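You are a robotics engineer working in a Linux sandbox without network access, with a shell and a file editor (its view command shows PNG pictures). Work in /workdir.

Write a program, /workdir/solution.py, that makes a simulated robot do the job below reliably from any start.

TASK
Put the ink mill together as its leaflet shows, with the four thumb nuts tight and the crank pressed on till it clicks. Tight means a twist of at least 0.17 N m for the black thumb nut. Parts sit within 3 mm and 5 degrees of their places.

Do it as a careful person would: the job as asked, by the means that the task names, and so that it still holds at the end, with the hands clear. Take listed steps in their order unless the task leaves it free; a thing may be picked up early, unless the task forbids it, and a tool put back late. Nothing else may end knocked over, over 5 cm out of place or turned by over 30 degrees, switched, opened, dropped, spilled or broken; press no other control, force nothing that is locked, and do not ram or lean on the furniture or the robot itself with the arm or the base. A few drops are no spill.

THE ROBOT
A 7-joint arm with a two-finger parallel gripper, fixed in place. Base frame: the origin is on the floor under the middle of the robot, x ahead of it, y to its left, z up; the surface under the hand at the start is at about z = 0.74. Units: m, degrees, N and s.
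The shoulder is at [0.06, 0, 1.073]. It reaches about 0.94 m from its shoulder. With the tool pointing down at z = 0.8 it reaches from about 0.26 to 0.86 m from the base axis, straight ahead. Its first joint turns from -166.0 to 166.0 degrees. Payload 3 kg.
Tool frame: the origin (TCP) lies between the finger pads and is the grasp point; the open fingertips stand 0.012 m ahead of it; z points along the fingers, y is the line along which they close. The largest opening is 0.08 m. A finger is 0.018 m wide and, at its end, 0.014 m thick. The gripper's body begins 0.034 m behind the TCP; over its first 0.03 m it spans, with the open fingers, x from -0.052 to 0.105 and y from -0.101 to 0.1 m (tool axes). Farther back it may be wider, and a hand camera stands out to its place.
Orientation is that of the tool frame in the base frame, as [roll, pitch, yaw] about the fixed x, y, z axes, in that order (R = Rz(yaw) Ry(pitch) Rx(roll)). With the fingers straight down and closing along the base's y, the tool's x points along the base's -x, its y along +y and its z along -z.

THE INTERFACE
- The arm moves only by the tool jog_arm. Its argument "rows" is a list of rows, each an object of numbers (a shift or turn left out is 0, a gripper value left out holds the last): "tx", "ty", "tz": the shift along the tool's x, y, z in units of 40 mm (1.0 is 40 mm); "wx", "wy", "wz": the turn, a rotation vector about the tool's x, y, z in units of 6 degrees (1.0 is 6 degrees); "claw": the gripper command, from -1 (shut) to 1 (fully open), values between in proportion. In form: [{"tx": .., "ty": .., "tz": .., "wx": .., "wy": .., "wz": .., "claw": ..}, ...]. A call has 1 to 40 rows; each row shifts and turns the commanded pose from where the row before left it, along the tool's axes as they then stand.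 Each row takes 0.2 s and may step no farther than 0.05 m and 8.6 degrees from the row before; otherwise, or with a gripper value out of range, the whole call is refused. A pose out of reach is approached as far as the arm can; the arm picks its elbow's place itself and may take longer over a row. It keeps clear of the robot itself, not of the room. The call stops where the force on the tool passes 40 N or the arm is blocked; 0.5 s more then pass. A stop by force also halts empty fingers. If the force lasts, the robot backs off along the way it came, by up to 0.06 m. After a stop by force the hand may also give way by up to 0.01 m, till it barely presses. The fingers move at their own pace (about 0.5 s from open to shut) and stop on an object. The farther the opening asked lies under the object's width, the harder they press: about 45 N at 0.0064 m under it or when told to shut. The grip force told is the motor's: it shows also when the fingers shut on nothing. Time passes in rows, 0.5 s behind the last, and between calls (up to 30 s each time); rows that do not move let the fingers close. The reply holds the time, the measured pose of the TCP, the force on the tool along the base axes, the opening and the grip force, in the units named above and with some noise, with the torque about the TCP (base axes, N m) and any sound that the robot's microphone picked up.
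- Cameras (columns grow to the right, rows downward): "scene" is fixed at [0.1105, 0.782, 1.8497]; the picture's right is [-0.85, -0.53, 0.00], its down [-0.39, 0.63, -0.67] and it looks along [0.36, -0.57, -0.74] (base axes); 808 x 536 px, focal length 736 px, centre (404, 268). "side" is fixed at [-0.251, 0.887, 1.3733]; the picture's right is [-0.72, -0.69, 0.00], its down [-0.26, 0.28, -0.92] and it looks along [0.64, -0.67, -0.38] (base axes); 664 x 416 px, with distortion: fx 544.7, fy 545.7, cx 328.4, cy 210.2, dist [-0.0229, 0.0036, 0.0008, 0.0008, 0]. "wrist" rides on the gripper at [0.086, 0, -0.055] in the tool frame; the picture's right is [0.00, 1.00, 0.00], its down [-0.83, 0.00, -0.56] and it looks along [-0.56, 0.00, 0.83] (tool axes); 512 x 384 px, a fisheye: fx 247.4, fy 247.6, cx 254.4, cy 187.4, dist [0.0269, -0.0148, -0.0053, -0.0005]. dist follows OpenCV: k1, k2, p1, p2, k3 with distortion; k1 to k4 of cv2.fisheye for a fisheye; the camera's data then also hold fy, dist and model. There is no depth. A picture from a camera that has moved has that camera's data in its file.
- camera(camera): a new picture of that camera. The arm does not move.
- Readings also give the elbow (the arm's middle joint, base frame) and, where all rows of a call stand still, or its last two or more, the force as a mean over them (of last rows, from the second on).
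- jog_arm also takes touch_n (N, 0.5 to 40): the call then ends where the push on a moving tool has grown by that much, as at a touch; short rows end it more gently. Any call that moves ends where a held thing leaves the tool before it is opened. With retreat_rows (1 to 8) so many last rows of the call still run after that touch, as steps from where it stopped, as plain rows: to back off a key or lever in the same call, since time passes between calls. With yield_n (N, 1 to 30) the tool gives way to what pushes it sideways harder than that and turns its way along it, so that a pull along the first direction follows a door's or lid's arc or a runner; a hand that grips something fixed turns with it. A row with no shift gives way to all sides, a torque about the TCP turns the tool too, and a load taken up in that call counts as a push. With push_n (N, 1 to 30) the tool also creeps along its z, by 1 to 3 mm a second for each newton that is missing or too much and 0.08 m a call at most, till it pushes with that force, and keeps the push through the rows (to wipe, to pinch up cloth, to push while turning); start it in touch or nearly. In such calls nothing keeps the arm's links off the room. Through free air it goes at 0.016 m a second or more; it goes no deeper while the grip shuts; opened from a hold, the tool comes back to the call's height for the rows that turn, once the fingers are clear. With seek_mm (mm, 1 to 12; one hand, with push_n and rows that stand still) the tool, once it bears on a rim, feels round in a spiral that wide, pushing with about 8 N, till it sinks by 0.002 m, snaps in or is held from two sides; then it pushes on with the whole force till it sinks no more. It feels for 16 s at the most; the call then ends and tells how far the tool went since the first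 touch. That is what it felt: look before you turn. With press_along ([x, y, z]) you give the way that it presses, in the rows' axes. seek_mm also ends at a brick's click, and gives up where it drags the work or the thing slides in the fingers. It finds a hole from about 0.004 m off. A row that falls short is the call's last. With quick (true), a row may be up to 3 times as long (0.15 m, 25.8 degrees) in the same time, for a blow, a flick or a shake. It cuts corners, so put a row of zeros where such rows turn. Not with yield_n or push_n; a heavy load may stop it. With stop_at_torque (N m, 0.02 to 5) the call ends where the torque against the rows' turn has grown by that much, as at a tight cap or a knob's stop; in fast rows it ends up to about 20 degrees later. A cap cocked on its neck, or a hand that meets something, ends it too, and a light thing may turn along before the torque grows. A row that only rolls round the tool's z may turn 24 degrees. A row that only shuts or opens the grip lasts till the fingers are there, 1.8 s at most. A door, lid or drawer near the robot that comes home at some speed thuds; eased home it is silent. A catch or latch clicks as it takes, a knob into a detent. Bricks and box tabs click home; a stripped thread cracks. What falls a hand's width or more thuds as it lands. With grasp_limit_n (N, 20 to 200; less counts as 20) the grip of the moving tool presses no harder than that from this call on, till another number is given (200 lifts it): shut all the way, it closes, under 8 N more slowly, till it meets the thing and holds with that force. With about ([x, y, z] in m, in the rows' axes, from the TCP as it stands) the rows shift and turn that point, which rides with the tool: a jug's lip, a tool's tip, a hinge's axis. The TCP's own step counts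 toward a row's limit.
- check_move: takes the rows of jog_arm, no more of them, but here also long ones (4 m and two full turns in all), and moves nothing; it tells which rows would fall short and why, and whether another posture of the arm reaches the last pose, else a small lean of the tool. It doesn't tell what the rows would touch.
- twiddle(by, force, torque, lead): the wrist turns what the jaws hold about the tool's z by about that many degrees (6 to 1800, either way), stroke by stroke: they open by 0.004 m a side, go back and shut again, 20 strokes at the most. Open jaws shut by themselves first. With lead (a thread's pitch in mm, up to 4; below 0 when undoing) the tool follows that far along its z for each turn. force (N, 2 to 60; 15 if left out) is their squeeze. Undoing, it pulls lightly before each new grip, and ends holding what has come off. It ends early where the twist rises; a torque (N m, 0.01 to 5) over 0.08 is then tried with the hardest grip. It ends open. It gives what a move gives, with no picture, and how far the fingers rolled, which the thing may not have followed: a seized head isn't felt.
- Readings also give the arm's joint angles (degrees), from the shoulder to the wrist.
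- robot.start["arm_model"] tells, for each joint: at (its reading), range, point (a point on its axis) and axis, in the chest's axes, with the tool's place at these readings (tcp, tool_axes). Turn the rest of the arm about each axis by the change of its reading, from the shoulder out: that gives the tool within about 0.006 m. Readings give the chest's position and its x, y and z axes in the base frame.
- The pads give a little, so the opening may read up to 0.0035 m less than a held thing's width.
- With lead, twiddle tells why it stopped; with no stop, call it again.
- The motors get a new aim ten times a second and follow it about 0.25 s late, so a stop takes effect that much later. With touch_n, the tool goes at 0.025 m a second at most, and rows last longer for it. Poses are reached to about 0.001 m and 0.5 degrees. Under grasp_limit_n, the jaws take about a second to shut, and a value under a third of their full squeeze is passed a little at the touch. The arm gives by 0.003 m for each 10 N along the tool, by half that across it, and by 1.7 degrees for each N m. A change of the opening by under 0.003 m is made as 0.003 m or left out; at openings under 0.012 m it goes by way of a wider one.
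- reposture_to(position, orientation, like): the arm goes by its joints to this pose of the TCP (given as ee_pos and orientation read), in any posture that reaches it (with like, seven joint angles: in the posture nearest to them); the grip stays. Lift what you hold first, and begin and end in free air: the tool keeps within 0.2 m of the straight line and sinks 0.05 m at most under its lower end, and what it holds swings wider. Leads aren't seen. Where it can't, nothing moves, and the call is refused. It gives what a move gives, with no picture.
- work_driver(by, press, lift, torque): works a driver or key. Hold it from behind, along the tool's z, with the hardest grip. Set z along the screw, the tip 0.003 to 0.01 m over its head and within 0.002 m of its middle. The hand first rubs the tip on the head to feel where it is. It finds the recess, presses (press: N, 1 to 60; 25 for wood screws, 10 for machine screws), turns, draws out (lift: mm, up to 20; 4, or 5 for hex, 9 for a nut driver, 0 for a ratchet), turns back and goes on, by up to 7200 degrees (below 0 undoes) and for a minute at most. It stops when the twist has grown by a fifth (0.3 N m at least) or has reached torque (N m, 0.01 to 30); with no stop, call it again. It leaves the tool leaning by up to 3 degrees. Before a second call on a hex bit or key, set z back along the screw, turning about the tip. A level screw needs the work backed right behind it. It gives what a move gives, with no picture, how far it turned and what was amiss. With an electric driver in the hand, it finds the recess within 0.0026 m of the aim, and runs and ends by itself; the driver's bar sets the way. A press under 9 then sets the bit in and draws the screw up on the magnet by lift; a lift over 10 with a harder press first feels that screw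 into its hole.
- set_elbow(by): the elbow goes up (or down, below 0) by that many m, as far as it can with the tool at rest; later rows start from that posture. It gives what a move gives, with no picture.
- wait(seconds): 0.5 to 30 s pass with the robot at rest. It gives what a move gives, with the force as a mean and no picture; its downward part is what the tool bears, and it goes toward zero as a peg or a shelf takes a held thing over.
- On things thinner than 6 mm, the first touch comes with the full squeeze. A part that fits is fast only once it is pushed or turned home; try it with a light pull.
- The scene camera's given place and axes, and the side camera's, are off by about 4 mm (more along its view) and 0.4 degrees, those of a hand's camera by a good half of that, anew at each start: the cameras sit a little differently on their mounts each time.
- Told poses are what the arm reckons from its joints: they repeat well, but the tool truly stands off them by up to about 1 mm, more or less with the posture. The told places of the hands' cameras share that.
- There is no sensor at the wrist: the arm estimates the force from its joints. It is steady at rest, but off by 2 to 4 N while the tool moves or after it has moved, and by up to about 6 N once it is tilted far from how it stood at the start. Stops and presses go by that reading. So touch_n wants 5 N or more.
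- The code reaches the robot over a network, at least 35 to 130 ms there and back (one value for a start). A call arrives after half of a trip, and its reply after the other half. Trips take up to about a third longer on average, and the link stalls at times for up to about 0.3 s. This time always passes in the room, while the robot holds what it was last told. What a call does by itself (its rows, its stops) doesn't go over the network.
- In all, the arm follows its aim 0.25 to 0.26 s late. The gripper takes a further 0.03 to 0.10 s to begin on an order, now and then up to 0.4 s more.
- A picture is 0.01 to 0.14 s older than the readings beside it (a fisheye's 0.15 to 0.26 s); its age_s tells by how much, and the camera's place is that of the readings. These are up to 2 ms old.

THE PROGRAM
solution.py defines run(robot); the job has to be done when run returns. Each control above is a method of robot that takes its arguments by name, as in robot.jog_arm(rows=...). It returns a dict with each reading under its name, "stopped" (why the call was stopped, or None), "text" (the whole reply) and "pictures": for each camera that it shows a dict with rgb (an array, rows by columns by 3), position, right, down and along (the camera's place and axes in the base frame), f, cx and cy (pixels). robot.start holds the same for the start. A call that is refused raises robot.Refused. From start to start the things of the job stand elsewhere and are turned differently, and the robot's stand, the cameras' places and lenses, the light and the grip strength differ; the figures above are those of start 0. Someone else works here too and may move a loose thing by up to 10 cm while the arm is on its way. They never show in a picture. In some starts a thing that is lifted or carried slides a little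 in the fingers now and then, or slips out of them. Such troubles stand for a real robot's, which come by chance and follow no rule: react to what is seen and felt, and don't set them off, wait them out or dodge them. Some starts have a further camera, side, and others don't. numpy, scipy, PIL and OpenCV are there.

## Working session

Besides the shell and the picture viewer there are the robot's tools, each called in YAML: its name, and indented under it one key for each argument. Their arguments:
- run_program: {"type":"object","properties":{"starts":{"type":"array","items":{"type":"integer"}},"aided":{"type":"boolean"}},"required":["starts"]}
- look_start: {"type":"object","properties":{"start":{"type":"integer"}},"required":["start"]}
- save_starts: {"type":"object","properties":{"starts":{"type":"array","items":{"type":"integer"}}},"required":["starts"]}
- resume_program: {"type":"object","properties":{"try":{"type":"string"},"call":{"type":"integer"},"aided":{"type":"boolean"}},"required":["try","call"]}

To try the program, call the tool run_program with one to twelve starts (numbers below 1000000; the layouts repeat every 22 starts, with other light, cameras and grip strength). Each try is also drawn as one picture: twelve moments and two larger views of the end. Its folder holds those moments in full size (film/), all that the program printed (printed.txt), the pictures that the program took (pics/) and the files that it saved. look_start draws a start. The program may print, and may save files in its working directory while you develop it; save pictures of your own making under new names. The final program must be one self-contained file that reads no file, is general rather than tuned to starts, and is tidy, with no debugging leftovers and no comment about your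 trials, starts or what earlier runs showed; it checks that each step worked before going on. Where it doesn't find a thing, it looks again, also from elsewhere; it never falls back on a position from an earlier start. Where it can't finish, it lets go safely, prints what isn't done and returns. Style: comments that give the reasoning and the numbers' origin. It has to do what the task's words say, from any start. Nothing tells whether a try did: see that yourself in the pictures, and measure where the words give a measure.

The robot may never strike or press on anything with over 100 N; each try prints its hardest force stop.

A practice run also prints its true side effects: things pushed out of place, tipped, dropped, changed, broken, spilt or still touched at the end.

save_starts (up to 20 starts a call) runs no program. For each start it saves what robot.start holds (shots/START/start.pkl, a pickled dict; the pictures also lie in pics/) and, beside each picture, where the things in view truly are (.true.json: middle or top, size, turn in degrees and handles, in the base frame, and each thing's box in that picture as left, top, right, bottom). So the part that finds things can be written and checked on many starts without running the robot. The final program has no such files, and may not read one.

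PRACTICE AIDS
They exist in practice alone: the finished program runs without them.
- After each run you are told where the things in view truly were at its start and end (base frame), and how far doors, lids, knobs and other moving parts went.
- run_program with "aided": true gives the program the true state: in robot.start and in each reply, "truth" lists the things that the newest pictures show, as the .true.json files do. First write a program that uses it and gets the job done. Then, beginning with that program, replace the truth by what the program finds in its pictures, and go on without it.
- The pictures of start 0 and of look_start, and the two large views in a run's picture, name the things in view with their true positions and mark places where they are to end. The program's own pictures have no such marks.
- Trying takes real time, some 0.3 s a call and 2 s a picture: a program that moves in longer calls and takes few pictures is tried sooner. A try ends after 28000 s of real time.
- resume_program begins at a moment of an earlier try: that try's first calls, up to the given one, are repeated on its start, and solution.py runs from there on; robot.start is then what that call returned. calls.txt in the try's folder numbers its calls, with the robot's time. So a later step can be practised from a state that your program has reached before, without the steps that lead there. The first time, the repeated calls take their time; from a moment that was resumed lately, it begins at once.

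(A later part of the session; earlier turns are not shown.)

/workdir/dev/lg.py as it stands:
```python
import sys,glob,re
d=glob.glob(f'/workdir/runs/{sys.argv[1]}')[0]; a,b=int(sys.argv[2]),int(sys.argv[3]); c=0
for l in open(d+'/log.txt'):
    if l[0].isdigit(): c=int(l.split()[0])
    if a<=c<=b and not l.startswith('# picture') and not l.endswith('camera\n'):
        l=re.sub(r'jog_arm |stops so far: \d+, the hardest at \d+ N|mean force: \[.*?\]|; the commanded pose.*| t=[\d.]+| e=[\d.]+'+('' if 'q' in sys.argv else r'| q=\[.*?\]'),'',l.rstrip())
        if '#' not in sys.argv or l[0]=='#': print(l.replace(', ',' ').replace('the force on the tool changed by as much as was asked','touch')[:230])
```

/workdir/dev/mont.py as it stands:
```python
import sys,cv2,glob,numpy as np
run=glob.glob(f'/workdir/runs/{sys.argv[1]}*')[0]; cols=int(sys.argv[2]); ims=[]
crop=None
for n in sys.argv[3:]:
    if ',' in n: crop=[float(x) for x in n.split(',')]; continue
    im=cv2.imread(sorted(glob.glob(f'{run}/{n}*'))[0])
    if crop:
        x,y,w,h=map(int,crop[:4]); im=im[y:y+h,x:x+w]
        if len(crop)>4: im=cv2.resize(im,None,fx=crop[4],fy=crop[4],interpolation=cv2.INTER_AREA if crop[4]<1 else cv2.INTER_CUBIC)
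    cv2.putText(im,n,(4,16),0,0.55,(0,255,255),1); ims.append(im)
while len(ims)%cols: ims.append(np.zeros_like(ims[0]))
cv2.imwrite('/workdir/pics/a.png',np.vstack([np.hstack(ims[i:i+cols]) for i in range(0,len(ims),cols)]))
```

```bash
cd /workdir/dev; python lg.py 015_start33 20 75 | cut -c1-220; ls ../runs/015_start33 | grep -E '^s0[2-7]' | tr '\n' ' '
```

```text
# leaflet [-5.2 17.2 -0.0 | -0.0 -0.0 0.5]
# found thumb nut 0.894 [-0.075 0.132 -0.000211] 0
# found thumb nut 0.893 [0.0372 0.282 -0.000202] 0
# found hopper 0.879 [0.111 0.13 1.68e-06] 0
# found thumb nut 0.876 [-0.000635 0.151 -0.000142] 0
# found bearing block 0.847 [-0.0796 0.241 -0.000302] 0
# found bearing block 0.838 [-0.185 0.207 -0.000394] 0
# found bearing block 0.836 [-0.0269 0.368 -0.000343] 0
# found bearing block 0.797 [-0.0888 -0.0975 -4.43e-05] 0
# found guard 0.769 [0.0802 -0.343 0.000341] 0
# found thumb nut 0.759 [-0.0164 0.201 -0.000199] 0
# found crank 0.758 [-0.173 -0.208 0.00645] 0
# found bearing block 0.756 [0.136 -0.00733 0.000139] 0
# found bearing block 0.73 [0.0419 0.383 -0.000277] 0
# found white roller 0.708 [0.0966 -0.217 0.024] 0
# found cap bar 0.707 [-0.257 0.344 -0.000584] 0
# found dish 0.658 [-0.187 -0.345 4.08e-05] 0
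# found white roller 0.658 [-0.0265 -0.22 0.0238] 0
# found cap bar 0.634 [0.168 0.329 -9.22e-05] 0
# found drive roller 0.489 [0.033 -0.218 0.0239] 0
# found cap bar 0.411 [-0.0945 -0.567 0.000321] 0
# found hopper 0.33 [0.103 0.594 -0.000375] 0
# found crank 0.239 [0.0809 0.464 0.0062] 0
# found thumb nut 0.238 [-0.155 -0.191 -4.54e-05] 0
# found drive roller 0.209 [0.143 -0.219 0.024] 0
# found drive roller 0.207 [-0.0409 0.66 0.0231] 0
# found crank 0.202 [0.00299 0.571 0.00603] 0
# found thumb nut 0.2 [0.0934 -0.175 0.000223] 0
# ======== step 0 call 20 cpu 22.3
21 ((rows 22)) p=[0.4806 -0.5665 0.8164] F=[-0.9 -0.2 0.6] M=[0.0 -0.06 -0.06] w=0.068 g=0.1
# close look dish 0.848 [0.8 0.1 0.0 | -0.0 -0.0 0.2]
# take 0.305 True 0.054 0.068 [0.704 -53.4 0.76 0 -0 -91.5] skew 2.09e-24 [8.37e-09 -2.73e-09 20.5]
23 ((rows 2)) p=[0.4789 -0.5648 0.8055] F=[0.0 -0.7 0.6] M=[0.09 -0.01 0.09] w=0.068 g=0.1
24 ((rows 10) (touch_n 6)) p=[0.4812 -0.5647 0.7604] F=[0.3 -0.9 0.8] M=[0.03 -0.05 0.11] w=0.068 g=0.1
25 ((rows 1)) p=[0.4812 -0.5647 0.7604] F=[0.2 -0.9 0.9] M=[0.06 -0.05 0.12] w=0.0532 g=36.5 
# gripped 0.0532 [1.0 0.4 0.1 | 0.0 -0.3 0.1]
26 ((rows 5)) p=[0.4812 -0.565 0.8011] F=[-1.5 -0.7 -0.3] M=[0.01 -0.18 -0.09] w=0.0532 g=35.8
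# or slid 0.528 0.581 [-0.7 -0.7 1.6 | 0.3 -0.6 0.5]
# in hand 0.0532 0.528 [-0.3 -0.2 1.2 | -0.1 -0.1 -0.4]
28 set_elbow ((by 0.3)) p=[0.4807 -0.5652 0.8005] F=[-2.3 -1.0 -0.9] M=[0.12 -0.3 0.02] w=0.0532 g=36.8 out of reach approached as far as the arm can: row 1
# elbow 0.0363
29 ((rows 40)) p=[0.6302 -0.2209 0.8316] F=[-0.4 -0.5 0.5] M=[-0.01 -0.12 0.1] w=0.0529 g=34.7
30 ((rows 2)) p=[0.6294 -0.2216 0.7992] F=[-0.5 -0.1 -1.0] M=[0.1 -0.12 0.0] w=0.0529 g=34.3
# or slid 0.27 0.713 [10.4 3.9 14.4 | -3.7 0.7 0.1] SLID
# in hand 0.0529 0.713 [10.4 3.9 14.4 | -3.7 0.7 0.1]
# frame 0.559 [-0.2 0.1 -0.2 | 0.2 0.0 -0.0]
32 ((rows 2)) p=[0.6322 -0.2132 0.8136] F=[-1.6 -5.3 -0.5] M=[0.04 -0.1 0.08] w=0.0529 g=34.7
# or slid 0.338 0.402 [3.6 -0.2 1.8 | 0.3 1.7 0.3]
# in hand 0.0529 0.338 [0.3 0.2 0.2 | -0.0 -0.1 -0.3]
# frame 0.614 [0.0 0.0 0.1 | 0.2 0.1 0.0]
# TROUBLE it has slid in the fingers
34 ((rows 2)) p=[0.6321 -0.2132 0.8138] F=[-1.6 -8.3 -1.6] M=[-0.02 -0.12 0.13] w=0.0529 g=34.9
# or slid 0.358 0.412 [7.0 0.5 -2.3 | -0.1 -2.6 -0.6]
# in hand 0.0529 0.358 [-0.1 -0.1 0.5 | 0.1 -0.1 -0.1]
# frame 0.616 [-0.0 0.4 -0.1 | 0.2 0.1 -0.0]
# TROUBLE it has slid in the fingers
36 ((rows 32)) p=[0.4635 -0.2195 0.8077] F=[0.5 -0.7 0.1] M=[0.08 0.02 0.18] w=0.0529 g=34.5
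# or slid 0.0688 0.257 [-10.7 0.4 -2.1 | -0.2 11.5 -0.5]
# in hand 0.0529 0.0688 [0.2 0.4 -1.0 | -0.1 0.0 0.1]
38 ((rows 12) (touch_n 6)) p=[0.462 -0.2264 0.7743] F=[-0.2 -0.9 -0.3] M=[0.12 -0.04 0.04] w=0.0529 g=35.1
39 ((rows 1)) p=[0.4622 -0.2261 0.7743] F=[-0.2 -1.3 0.3] M=[0.22 -0.03 0.07] w=0.068 g=0.0 
40 ((rows 6)) p=[0.4621 -0.2261 0.8193] F=[-0.7 -0.7 -1.1] M=[0.03 -0.09 -0.19] w=0.068 g=0.2
41 ((rows 8)) p=[0.4635 -0.1805 0.8085] F=[-0.7 -1.1 0.1] M=[0.1 -0.06 0.04] w=0.0799 g=0.0
43 ((rows 16)) p=[0.4336 -0.2012 0.8101] F=[-1.0 -0.5 1.1] M=[0.07 -0.1 0.12] w=0.0799 g=0.1
# identify ((0.281 3.81) (0.213 0.643) (0.721 180))
# studied dish 0.721 180 [-8.83e-11 1.06e-10 -1]
45 ((rows 29)) p=[0.4628 -0.2121 0.8112] F=[0.7 2.1 -0.8] M=[-0.05 0.36 -0.19] w=0.068 g=0.1
# close look dish 0.772 [-0.8 -2.6 0.0 | -0.0 0.0 0.0]
# take 21.8 False 0.054 0.068 [0.453 -27.6 0.757 -33.6 -21.7 123] skew 2.78e-15 [11.3 -1.04e-09 11.4]
47 ((rows 2)) p=[0.4608 -0.2101 0.802] F=[0.2 1.5 0.0] M=[0.08 0.35 -0.01] w=0.068 g=0.0
48 ((rows 10) (touch_n 6)) p=[0.4612 -0.2101 0.7573] F=[0.3 1.3 -0.7] M=[0.02 0.37 -0.02] w=0.068 g=0.0
49 ((rows 1)) p=[0.461 -0.2106 0.7574] F=[-0.6 0.2 -1.2] M=[0.14 0.32 0.0] w=0.0537 g=36.3 
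# gripped 0.0537 [0.9 0.3 0.2 | -0.1 0.4 -0.1]
50 ((rows 5)) p=[0.461 -0.2099 0.7976] F=[0.2 2.1 -2.4] M=[0.08 0.28 -0.28] w=0.0537 g=36.8
# or slid 0.692 0.908 [3.1 -0.8 -0.1 | -0.9 1.6 -0.1] SLID
# in hand 0.0537 0.908 [3.1 -0.8 -0.1 | -0.9 1.6 -0.1]
52 set_elbow ((by 0.3)) p=[0.4611 -0.2099 0.7975] F=[0.1 2.2 -2.3] M=[0.06 0.29 -0.27] w=0.0537 g=36.3 out of reach approached as far as the arm can: row 1
# elbow 0.289
53 ((rows 21)) p=[0.4588 -0.2367 0.8273] F=[-0.9 -2.3 -0.4] M=[-0.01 -0.42 0.17] w=0.0535 g=36.3
# in hand 0.0535 0.878 [0.4 0.0 0.3 | 0.1 -0.0 -0.6]
55 ((rows 11) (touch_n 6)) p=[0.4591 -0.2375 0.7971] F=[-0.8 -2.8 1.9] M=[-0.2 -0.44 0.19] w=0.0535 g=35.9 stopped in row 11: touch
56 ((rows 1)) p=[0.4591 -0.2375 0.7971] F=[-0.2 -2.0 0.9] M=[-0.06 -0.37 0.33] w=0.0675 g=0.0 
57 ((rows 6)) p=[0.4586 -0.2371 0.8422] F=[0.3 -1.8 -1.5] M=[0.07 -0.28 0.0] w=0.0675 g=0.2
58 set_elbow ((by 0.3)) p=[0.4586 -0.2371 0.842] F=[0.3 -1.8 -1.6] M=[0.07 -0.28 0.0] w=0.0675 g=0.0 out of reach approached as far as the arm can: row 1
# elbow 0.146
59 ((rows 12)) p=[0.4627 -0.264 0.8702] F=[-0.5 -2.4 -0.5] M=[0.39 -0.05 0.04] w=0.0794 g=0.2
61 ((rows 12)) p=[0.4299 -0.2501 0.8697] F=[-0.7 -1.1 -0.2] M=[0.07 -0.06 0.17] w=0.0794 g=0.2
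# identify ((0.59 90.8) (0.536 90.2))
# studied dish 0.59 90.8 [-0.00198 -1 -0.0138]
63 ((rows 26)) p=[0.4561 -0.2188 0.8366] F=[-0.3 1.3 -1.4] M=[-0.02 0.27 -0.1] w=0.0675 g=0.0
# close look dish 0.486 [0.1 0.0 -2.6 | 0.0 1.7 0.0]
65 set_elbow ((by 0.3)) p=[0.4562 -0.219 0.8366] F=[-0.3 1.7 -1.1] M=[0.05 0.41 -0.26] w=0.0675 g=0.1 out of reach approached as far as the arm can: row 1
# elbow 0.0246
66 ((rows 34)) p=[0.4613 -0.269 0.8677] F=[0.8 -1.1 -0.3] M=[0.13 0.1 0.17] w=0.0794 g=0.0
68 ((rows 12)) p=[0.4298 -0.2537 0.868] F=[-0.9 -0.2 0.3] M=[0.04 -0.17 0.06] w=0.0794 g=0.1
# identify ((0.711 90.8) (0.64 90.8))
# studied dish 0.711 90.8 [-0.00198 -1 -0.0138]
70 ((rows 26)) p=[0.4572 -0.2188 0.8364] F=[1.0 1.1 0.0] M=[0.0 0.47 -0.17] w=0.0675 g=0.1
# close look dish 0.504 [-0.2 0.0 -2.5 | 0.0 0.6 0.0]
# take 11.8 False 0.054 0.068 [0.454 -29.1 0.781 -32.9 -22.8 -55.2] skew 0.113 [-14 5.55e-14 15.2]
72 ((rows 2)) p=[0.4566 -0.2211 0.8264] F=[0.9 1.4 0.5] M=[0.1 0.38 -0.13] w=0.0675 g=0.0
73 ((rows 10) (touch_n 6)) p=[0.457 -0.2213 0.7806] F=[0.7 1.5 0.7] M=[0.21 0.44 -0.06] w=0.0675 g=0.0
74 ((rows 1)) p=[0.457 -0.2211 0.7805] F=[0.5 1.4 0.9] M=[0.22 0.39 -0.06] w=0.0537 g=35.2 
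# gripped 0.0537 [0.6 0.1 0.4 | -0.2 0.1 0.2]
75 ((rows 5)) p=[0.4569 -0.221 0.8207] F=[-0.4 1.4 -1.6] M=[0.04 0.22 -0.27] w=0.0537 g=35.8
s022near.jpg s027held.jpg s031held.jpg s033held.jpg s035held.jpg s037held.jpg s044study0.jpg s044study1.jpg s046near.jpg s051held.jpg s054held.jpg s062study0.jpg s062study1.jpg s064near.jpg s069study0.jpg s069study1.jpg s071near.jpg s076held.jpg s078held.jpg 
```

```bash
cd /workdir/dev; python mont.py 015_start28 3 s452near s458near s464near s470near s476near; cp ../pics/a.png ../pics/b.png; python mont.py 015_start33 3 s027held s031held s033held s037held s044study0 s044study1; ls ../runs/015_start28 | grep -v -E '^[sc][0-9]|state'; ls ../runs/015_start28/film
```

```text
calls.txt
film
film.png
log.txt
pics
printed.txt
solution.py
00_0s.png
01_50s.png
02_97s.png
03_147s.png
04_205s.png
05_287s.png
06_355s.png
07_500s.png
08_696s.png
09_910s.png
10_1019s.png
11_1140s.png
```

View /workdir/pics/b.png

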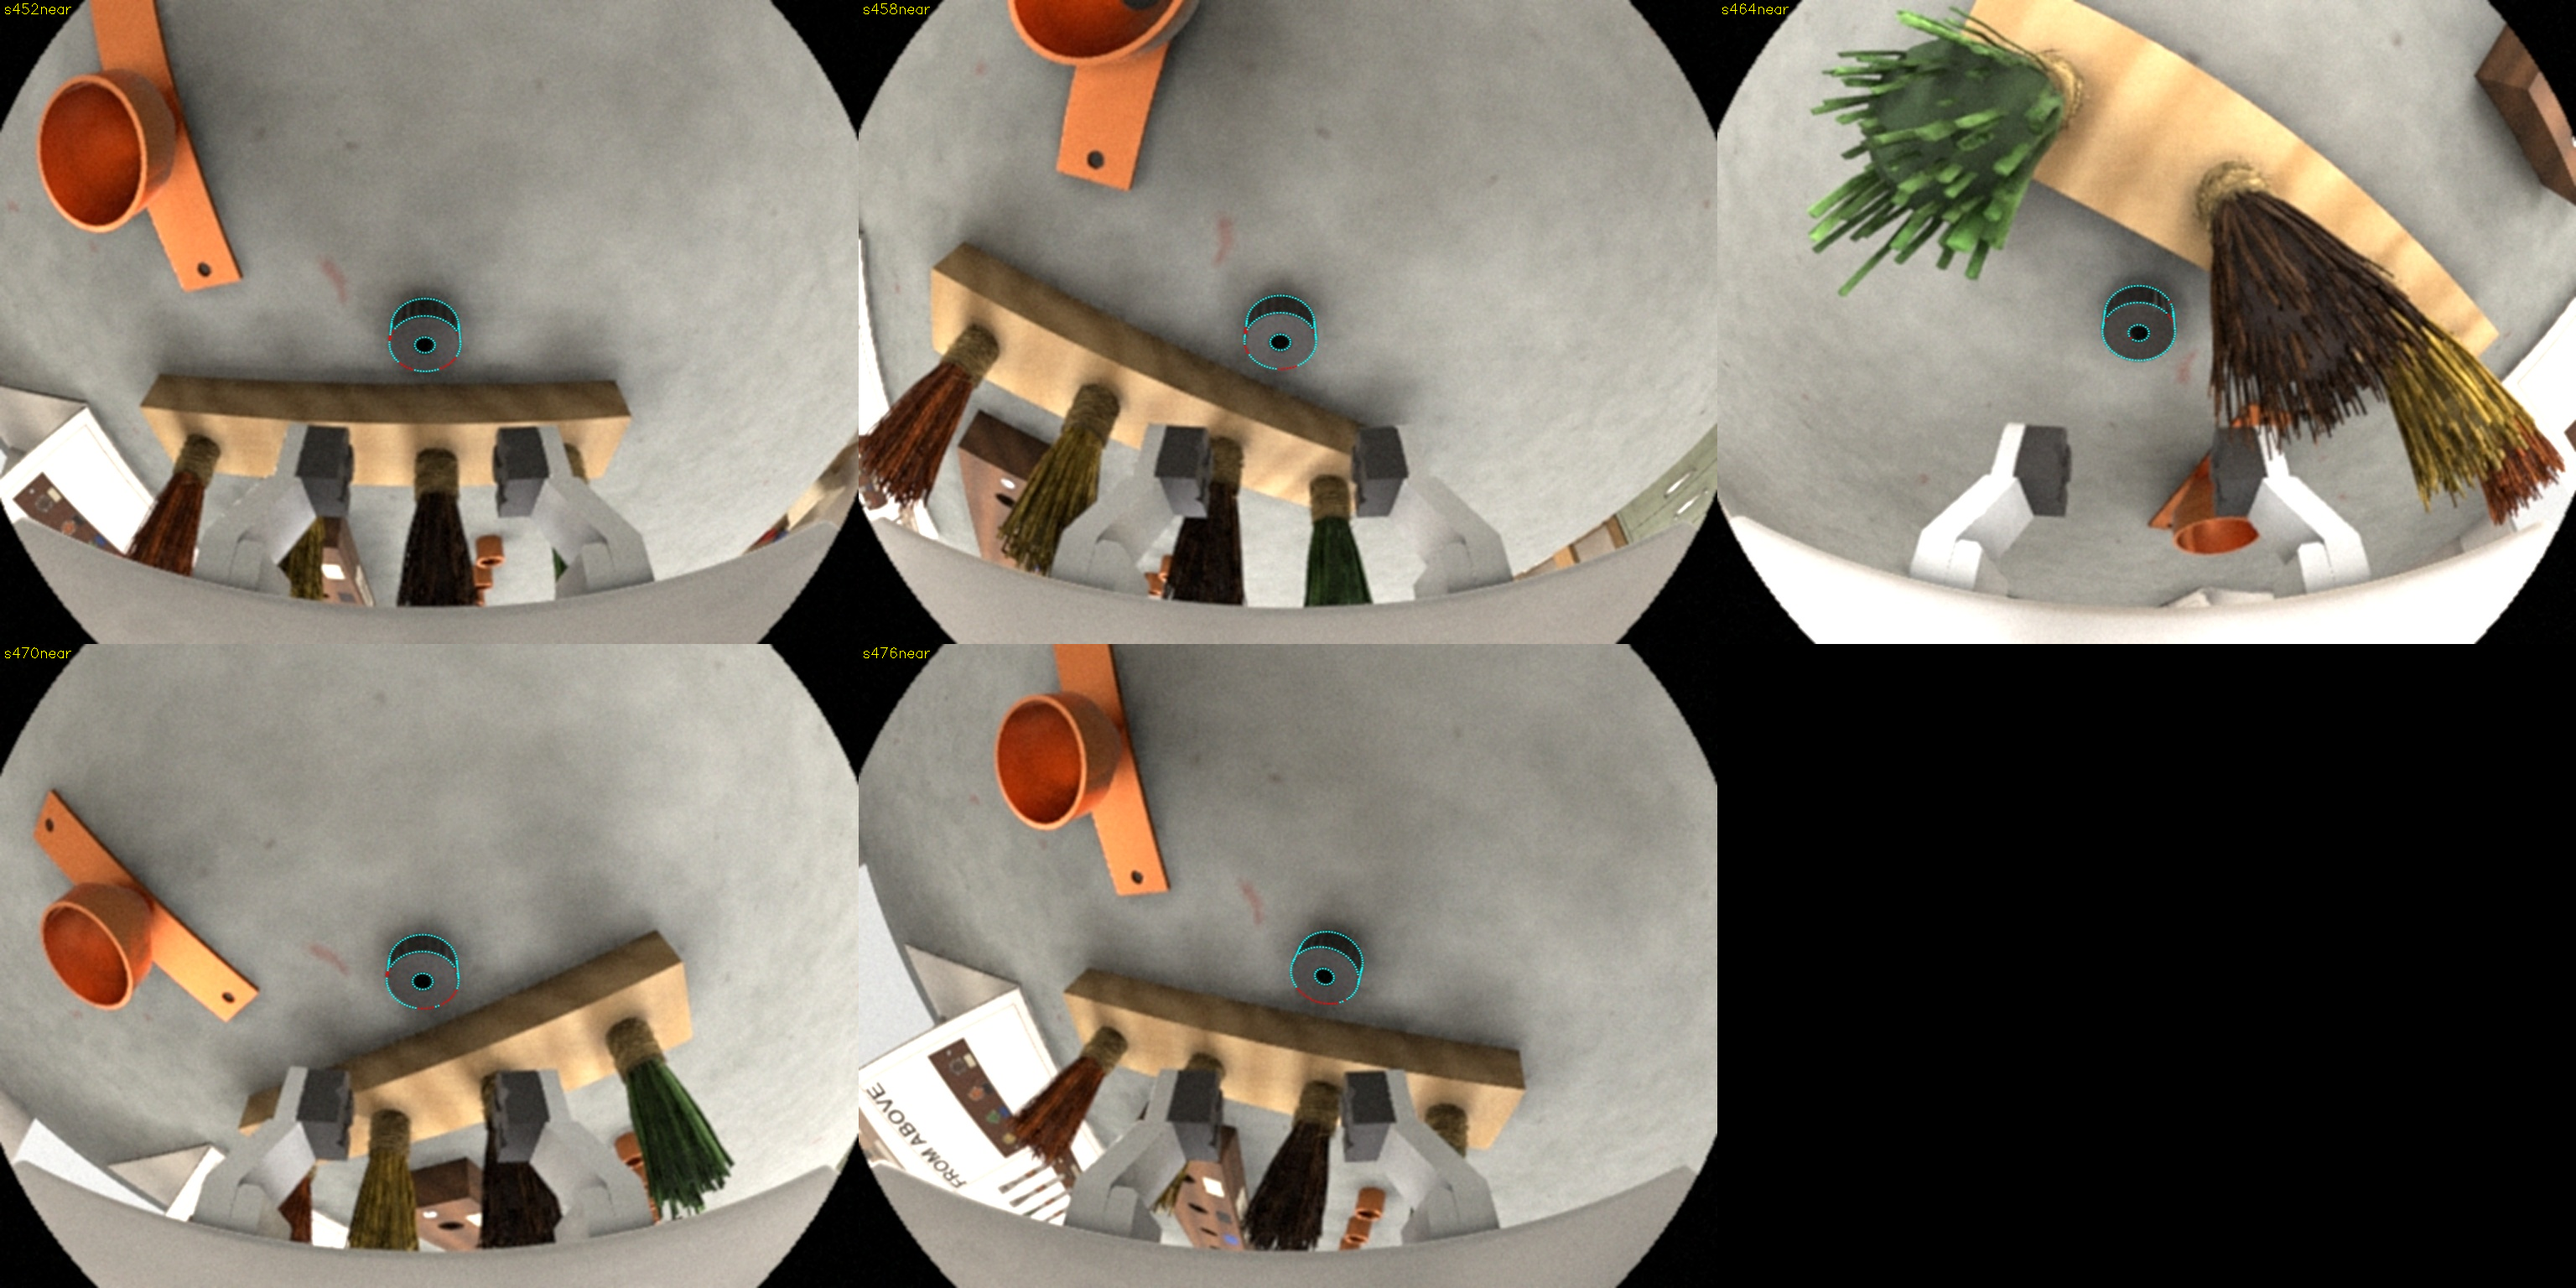

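View /workdir/pics/a.png

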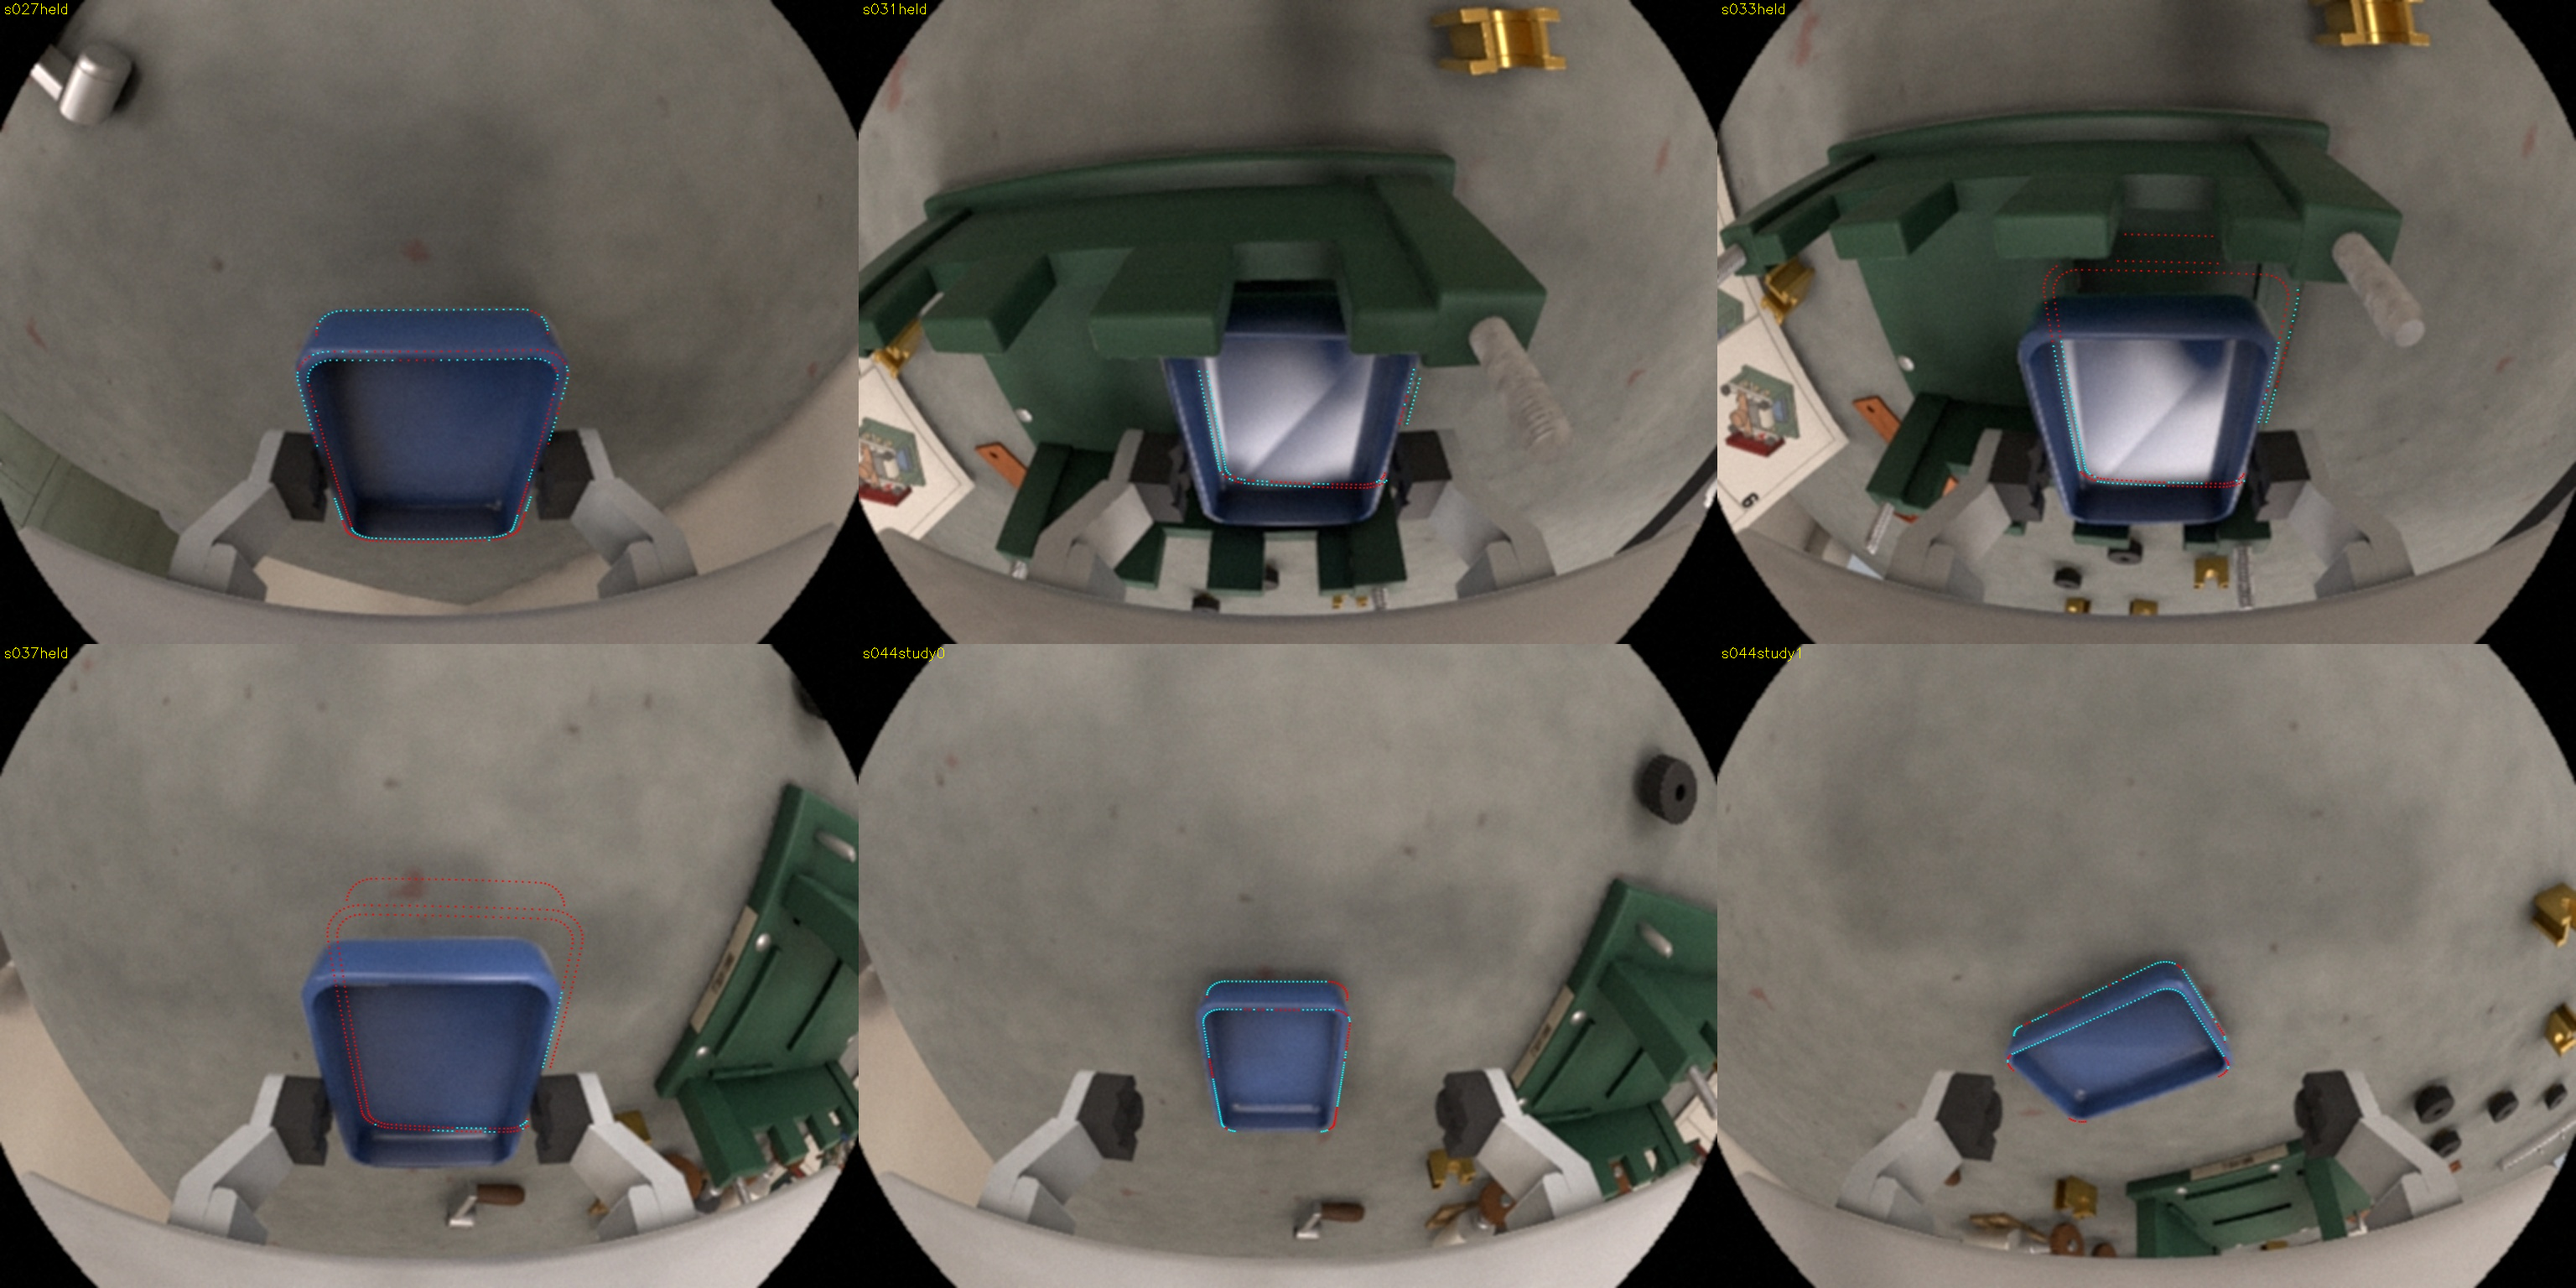

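```bash
cd /workdir/dev; for r in 016 017 018 019; do echo == $r; grep -h EXP ../runs/${r}*/log.txt | cut -c1-110 | awk '{print}' | head -80; done | cut -c7-
```

```text
open 2106 -7.6 () 0.0194 (0.02 0.03 0.02 0.02 0.02 0.01 0.01) 0.029
shut 2106 -7.6 () 0.00579 (0.01 0.03 0 0 -0.01 0 0.01) 0.0228
step 2110 -11.6 () -0.0167 (-0.02 -0.02 0.01 -0.02 -0.04) 0.0228
step 2114 -15.6 () 0.0116 (-0.01 0 0.02 0.03 -0.01) 0.0228
step 2118 -19.5 () -0.0256 (-0.03 -0 -0.04 -0.02 -0.04) 0.0228
step 2122 -23.3 () -0.234 (-0.25 -0.21 -0.23 -0.24 -0.26) 0.0228
step 2126 -27.6 () -0.173 (-0.2 -0.18 -0.18 -0.16 -0.18) 0.0228
step 2130 -31.3 () -0.102 (-0.13 -0.1 -0.11 -0.1 -0.1) 0.0228
step 2134 -35.5 () -0.0575 (-0.07 -0.05 -0.07 -0.05 -0.06) 0.0228
step 2138 -39.5 () -0.0427 (-0.04 -0.05 -0.06 -0.04 -0.02) 0.0228
step 2142 -43.5 () -0.161 (-0.15 -0.17 -0.16 -0.16 -0.15) 0.0228
step 2146 -47.7 () 0.00993 (0.01 -0 0.01 0 0.03) 0.0228
step 2150 -51.7 () -0.222 (-0.31 -0.21 -0.24 -0.21 -0.23) 0.0228
step 2154 -55.3 () -0.107 (-0.11 -0.1 -0.11 -0.11 -0.11) 0.0228
step 2158 -59.5 () -0.0893 (-0.09 -0.1 -0.09 -0.08 -0.09) 0.0228
step 2162 -63.7 () -0.147 (-0.14 -0.15 -0.14 -0.15 -0.15) 0.0228
step 2166 -67.7 () -0.103 (-0.09 -0.09 -0.1 -0.11 -0.11) 0.0228
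step 2170 -71.6 () -0.0973 (-0.07 -0.1 -0.1 -0.09 -0.1) 0.0228
step 2174 -75.6 () 0.0183 (0.01 0.02 0.01 0.02 0.02) 0.0228
step 2178 -79.5 () -0.0465 (-0.03 -0.05 -0.05 -0.05 -0.04) 0.0228
step 2182 -83.6 () 0.00464 (0.02 0.01 -0 0.01 -0) 0.0228
step 2186 -87.8 () -0.281 (-0.27 -0.28 -0.28 -0.28 -0.29) 0.0228
step 2190 -91.5 () -0.0294 (-0.02 -0.03 -0.04 -0.02 -0.03) 0.0228
step 2194 -95.6 () 0.0057 (0 0.01 0.01 0 0) 0.0228
step 2198 -99.7 () 0.0102 (0.02 0.01 0.02 0 0.01) 0.0228
step 2202 -103.5 () -0.095 (-0.09 -0.09 -0.1 -0.09 -0.1) 0.0228
step 2206 -107.7 () 0.0444 (0.03 0.05 0.05 0.04 0.04) 0.0228
step 2210 -111.6 () -0.0752 (-0.07 -0.07 -0.08 -0.07 -0.08) 0.0228
step 2214 -115.5 () -0.317 (-0.31 -0.31 -0.32 -0.32 -0.32) 0.0228
step 2218 -119.4 () -0.0409 (-0.04 -0.04 -0.04 -0.04 -0.04) 0.0228
step 2222 -123.5 () -0.12 (-0.13 -0.12 -0.11 -0.13 -0.12) 0.0228
step 2226 -127.7 () -0.177 (-0.18 -0.18 -0.18 -0.16 -0.19) 0.0228
regrip 2226 -7.6 () -0.17 (-0.17 -0.16 -0.17 -0.17 -0.18) 0.0228
fast24/8 2250 -31.5 () -0.27 (-0.31 -0.28 -0.28 -0.26 -0.26) 0.0228
regrip 2250 -7.3 () 0.0642 (0.06 0.07 0.06 0.06 0.07) 0.0228
fast60/4 2310 -67.5 () -0.0393 (0.12 -0.03 -0.03 -0.05 -0.05) 0.0232
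regrip 2310 -7.7 () -0.048 (-0.22 -0 -0.02 -0.06 -0.11) 0.0232
fast60/20 2369 -67.5 () 0.0465 (0.19 0.08 0.01 0.07 0.02) 0.0232
regrip 2369 -7.7 () 0.0249 (0.12 -0.01 0.08 0.1 -0.07) 0.0232
fast144/24 2513 -151.4 () 0.00276 (0.19 0.07 0.07 -0.18 0.05) 0.0228
regrip 2513 -137.6 () -0.2 (-0.27 -0.27 -0.27 -0.08 -0.18) 0.0232
twiddle 2513 -148.3 () 0.0475 (0.04 0.05 0.05 0.05 0.04) 0.0368


wrist <class 'list'> 16 ((atch dish 0.76) (ing block 0.797) (ing block 0.797) (ing block 0.797) (ing blo
scene <class 'list'> 16 ((atch dish 0.76) (ing block 0.797) (ing block 0.797) (ing block 0.797) (ing blo
side <class 'list'> 16 ((atch dish 0.76) (ing block 0.797) (ing block 0.797) (ing block 0.797) (ing bloc
((atch dish 0.76) (ing block 0.797) (ing block 0.797) (ing block 0.797) (ing block 0.797) (ing block 0.7

stroke 86 92.9 () 0.0361 (0.05 0.04) 0.0232
stroke 346 92.1 () -0.19 (-0.19 -0.19) 0.0228
stroke 606 92.3 () -0.2 (-0.2 -0.2) 0.0232
stroke 866 92.7 () -0.12 (-0.12 -0.12) 0.0236
stroke 1126 92.4 () -0.15 (-0.15 -0.15) 0.0228
stroke 1385 93.1 () -0.2 (-0.2 -0.2) 0.0232
stroke 1645 92.9 () -0.05 (-0.06 -0.05) 0.0234
stroke 1905 92.4 () -0.18 (-0.2 -0.18) 0.0228
stroke 2105 152.1 () -0.161 (-0.18 -0.16) 0.0234
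open 2105 -7.6 () -0.0301 (-0.03 -0.03) 0.0294
shut 2105 -7.6 () -0.0102 (-0.01 -0.01) 0.0232
step 2109 -11.5 () -0.1 (-0.1 -0.1) 0.0232
step 2113 -15.6 () 0.14 (0.14 0.14) 0.0232
step 2117 -19.5 () -0.07 (-0.06 -0.07) 0.0232
step 2121 -23.6 () -0.11 (-0.12 -0.11) 0.0232
step 2125 -27.5 () -0.27 (-0.28 -0.27) 0.0232
step 2129 -31.8 () -0.15 (-0.15 -0.15) 0.0232
step 2133 -35.7 () -0.18 (-0.17 -0.18) 0.0232
step 2138 -39.8 () -0.27 (-0.27 -0.27) 0.0232
step 2142 -43.9 () -0.24 (-0.23 -0.24) 0.0232
step 2145 -47.6 () -0.15 (-0.17 -0.15) 0.0232
step 2149 -51.7 () -0.21 (-0.18 -0.21) 0.0232
step 2153 -55.6 () -0.2 (-0.18 -0.2) 0.0232
step 2157 -59.8 () -0.15 (-0.09 -0.15) 0.0232
step 2161 -63.6 () -0.09 (-0.07 -0.09) 0.0232
step 2165 -67.5 () -0.11 (-0.12 -0.11) 0.0232
step 2169 -71.6 () 0.07 (0.16 0.07) 0.0232
step 2173 -75.7 () 0.02 (0.1 0.02) 0.0232
step 2177 -79.6 () 0.07 (0.09 0.07) 0.0232
step 2181 -83.8 () 0.04 (0.11 0.04) 0.0228
step 2184 -87.4 () -0.0105 (-0 -0.01) 0.0228
step 2188 -91.4 () 0.0395 (0.16 0.04) 0.0228
step 2192 -95.4 ((-50 0.829)) 0.0299 (0.2 0.03) 0.0228
step 2196 -99.3 () 0.1 (0.26 0.1) 0.0228
step 2199 -103.5 () 0.18 (0.38 0.18) 0.0228
step 2203 -107.4 () 0.00957 (0.12 0.01) 0.0228
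step 2207 -111.2 () -0.0805 (0.12 -0.08) 0.0228
step 2210 -115.4 () -0.0195 (0.07 -0.02) 0.0232
step 2214 -119.3 () 0.0501 (0.15 0.05) 0.0232
step 2218 -123.5 () -0.27 (-0.11 -0.27) 0.0232
step 2222 -127.6 () -0.27 (-0.07 -0.27) 0.0232
step 2226 -131.6 () -0.23 (-0.17 -0.23) 0.0228
step 2229 -135.6 () -0.1 (-0 -0.1) 0.0228
step 2233 -139.5 () 0.05 (0.17 0.05) 0.0228
step 2237 -143.3 () 0.16 (0.19 0.16) 0.0228
step 2240 -147.2 ((-63 0.829)) -0.00998 (0.02 -0.01) 0.0232
step 2244 -151.4 ((-64 0.829)) 0.18 (0.22 0.18) 0.0232
regrip 2244 -7.5 () -0.18 (-0.21 -0.18) 0.0232
fast24/8 2268 -31.6 () -0.11 (0.09 -0.11) 0.0232
regrip 2268 -7.3 () -0.14 (-0.04 -0.14) 0.0232
fast60/4 2328 -67.1 () -0.3 (-0.16 -0.3) 0.0232
regrip 2328 -7.8 () -0.162 (-0.05 -0.16) 0.0232
fast60/20 2388 -67.8 () -0.0706 (-0.07 -0.07) 0.0232
regrip 2388 -7.7 () 0.00966 (0.06 0.01) 0.0232
fast144/24 2492 -111.6 () -0.0901 (-0.08 -0.09) 0.0228
regrip 2492 -7.4 () 0.0506 (-0.04 0.05) 0.0232
fast144/24 2636 -151.3 ((-74 0.829)) -0.151 (0.12 -0.15) 0.0228
regrip 2636 -7.5 () -0.0899 (-0.01 -0.09) 0.0232
fast120/8 2755 -127.3 () 0.0301 (0.23 0.03) 0.023
regrip 2755 -137.4 () -0.211 (-0.38 -0.21) 0.0232
twiddle 2755 -149.9 () -0.2 (-0.2 -0.2) 0.0368grep: ../runs/017*/log.txt: No such file or directory
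```

```bash
cd /workdir/dev; for d in ../runs/015_start*; do echo -n "$(basename $d) "; grep -o ' g=[0-9.]*' $d/log.txt | cut -d= -f2 | sort -n | tail -1 | tr '\n' ' '; grep -c -i crack $d/log.txt; done; python lg.py 015_start29 225 246 | cut -c1-200; python lg.py 015_start29 480 492 | cut -c1-200
```

```text
015_start23 40.9 0
015_start24 32.7 0
015_start25 43.8 0
015_start26 32.9 0
015_start27 36.8 0
015_start28 43.0 0
015_start29 33.0 0
015_start30 37.7 0
015_start32 33.7 0
015_start33 36.8 0
015_start34 30.9 0
015_start36 40.8 0
# in hand 0.0231 0.86 [0.1 -0.1 0.3 | -0.1 0.0 -0.0]
226 ((rows 23)) p=[0.6538 0.2668 0.8613] F=[-0.2 0.2 0.8] M=[-0.21 0.08 0.06] w=0.0231 g=31.6
# or slid 0.845 0.856 [-0.6 0.1 0.5 | 0.2 -1.2 -0.0]
# in hand 0.0231 0.845 [0.1 0.1 -0.0 | 0.0 -0.1 0.0]
# frame 0.776 [-0.4 -0.0 -0.2 | 0.0 0.0 -0.0]
228 ((rows 4) (touch_n 6)) p=[0.6537 0.2666 0.8456] F=[0.2 0.3 0.8] M=[-0.12 0.11 0.13] w=0.0231 g=31.7
229 ((rows 5) (touch_n 6)) p=[0.6539 0.2661 0.841] F=[0.7 1.3 -0.1] M=[-0.28 0.19 0.13] w=0.0231 g=31.9 stopped in row 3: touch
# felt 6.99 [0.4 -0.5 -7.0 | -0.4 0.1 0.1] [0.7 1.3 -0.1]
230 ((rows 5) (push_n 8) (press_along (-0.000574 -0.00249 1)) (seek_mm 3)) p=[0.6542 0.2657 0.8408] F=[-7.2 8.0 7.8] M=[0.08 0.1 -0.03] w=0.0231 g=32.2  / the tool went since the first touch: [0.0004 
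# sought 6.79 [0.5 -1.0 -6.8 | -0.3 0.3 -2.2] [-7.2 8 7.8]
231 ((rows 6) (stop_at_torque 0.3)) p=[0.6539 0.267 0.8404] F=[-7.6 10.8 9.7] M=[0.16 0.11 0.09] w=0.0231 g=31.9
# stroke 170 -90 113 True 0.0903 0.0231
232 ((rows 1)) p=[0.6539 0.2669 0.8404] F=[0.9 -0.4 1.1] M=[0.06 0.12 0.1] w=0.029 g=0.0 
233 ((rows 13)) p=[0.6558 0.263 0.8373] F=[-0.6 6.4 1.1] M=[-0.09 -0.05 -0.06] w=0.0301 g=2.9
234 ((rows 2)) p=[0.6538 0.2631 0.8396] F=[0.5 1.8 0.2] M=[-0.07 0.11 0.0] w=0.0297 g=1.2
235 ((rows 1)) p=[0.6542 0.2627 0.8396] F=[1.1 0.0 0.5] M=[-0.11 0.15 0.03] w=0.0245 g=19.0 
236 ((rows 13) (stop_at_torque 0.3)) p=[0.6542 0.2626 0.8398] F=[1.2 -0.5 -1.2] M=[0.01 0.17 0.14] w=0.0241 g=18.7
# stroke 170 -90 373 True 0.14 0.0241
237 ((rows 1)) p=[0.6539 0.2626 0.8397] F=[1.2 0.5 0.0] M=[-0.08 0.16 0.12] w=0.0294 g=0.0 
238 ((rows 13)) p=[0.654 0.2626 0.84] F=[-0.9 -1.8 0.8] M=[0.16 0.0 0.05] w=0.0294 g=0.1
239 ((rows 2)) p=[0.6534 0.2665 0.8386] F=[0.6 -1.5 0.6] M=[0.17 0.07 0.05] w=0.0294 g=0.2
240 ((rows 1)) p=[0.6535 0.2664 0.8387] F=[0.5 -1.5 0.6] M=[0.16 0.06 0.07] w=0.0213 g=0.0 
# MISS it fell off its stud
241 ((rows 28)) p=[0.6534 0.2661 0.9403] F=[0.9 0.1 0.8] M=[-0.03 0.16 -0.04] w=0.0801 g=0.0
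# found thumb nut 0.916 [-0.197 -0.238 7e-05] 0
243 ((rows 18)) p=[0.6906 0.0082 0.8061] F=[0.4 -1.5 0.6] M=[0.08 0.11 -0.08] w=0.0801 g=0.0
245 ((rows 16)) p=[0.6606 0.0267 0.8063] F=[-0.6 0.5 0.3] M=[-0.04 0.0 0.1] w=0.0801 g=0.0
# identify ((0.7 1.55) (0.716 1.53) (0.704 1.52))
# studied thumb nut 0.716 1.53 [-0.0238 -0.0121 1]
# TROUBLE it fell off its stud
# identify ((0.747 0.728) (0.729 0.744) (0.727 0.735))
# studied thumb nut 0.747 0.728 [-0.0127 0.00061 1]
481 ((rows 36)) p=[0.631 0.0857 0.809] F=[0.4 0.0 0.2] M=[-0.1 -0.01 0.02] w=0.0367 g=0.0
# close look thumb nut 0.79 [-0.5 0.9 -0.0 | 0.0 -0.0 -3.7]
# take 0.418 True 0.0234 0.037 [0.578 8.4 0.754 0 -0 173] skew 0.035 [0.184 9.99e-13 15]
483 ((rows 2)) p=[0.6332 0.0843 0.7988] F=[0.6 1.4 0.0] M=[-0.13 0.05 0.08] w=0.0367 g=0.1
484 ((rows 9) (touch_n 6)) p=[0.6317 0.084 0.7536] F=[0.2 0.8 -1.1] M=[-0.18 0.01 0.18] w=0.0367 g=0.1
485 ((rows 1)) p=[0.6317 0.084 0.7536] F=[0.3 0.9 -1.1] M=[-0.18 0.02 0.17] w=0.0227 g=31.8 
# gripped 0.0227 [-0.4 0.5 0.4 | 0.0 -0.0 -0.2]
486 ((rows 5)) p=[0.6315 0.0842 0.7942] F=[0.3 0.3 -0.6] M=[-0.11 0.08 0.07] w=0.0227 g=31.9
# in hand 0.0227 0.947 [1.4 -0.0 -0.7 | 0.0 -0.0 -0.0]
488 ((rows 26)) p=[0.579 0.3442 0.862] F=[-0.1 0.9 -1.4] M=[-0.13 0.1 0.1] w=0.0227 g=32.4
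# or slid 0.786 0.88 [-0.2 0.2 0.3 | 0.6 -1.8 0.0]
# in hand 0.0227 0.786 [0.6 0.2 -0.3 | 0.1 -0.1 0.0]
# frame 0.719 [0.3 -0.7 -1.8 | -0.0 0.0 -0.0]
# TROUBLE it has slid in the fingers
490 ((rows 25)) p=[0.5054 0.221 0.7843] F=[0.3 -0.6 -0.4] M=[-0.01 0.06 -0.02] w=0.0227 g=31.6
# in hand 0.0227 0.988 [-0.1 -0.1 -0.1 | -0.0 0.1 -0.0]
492 ((rows 11) (touch_n 6)) p=[0.506 0.2217 0.7534] F=[1.5 0.9 2.8] M=[0.07 0.14 0.05] w=0.0227 g=32.2
```

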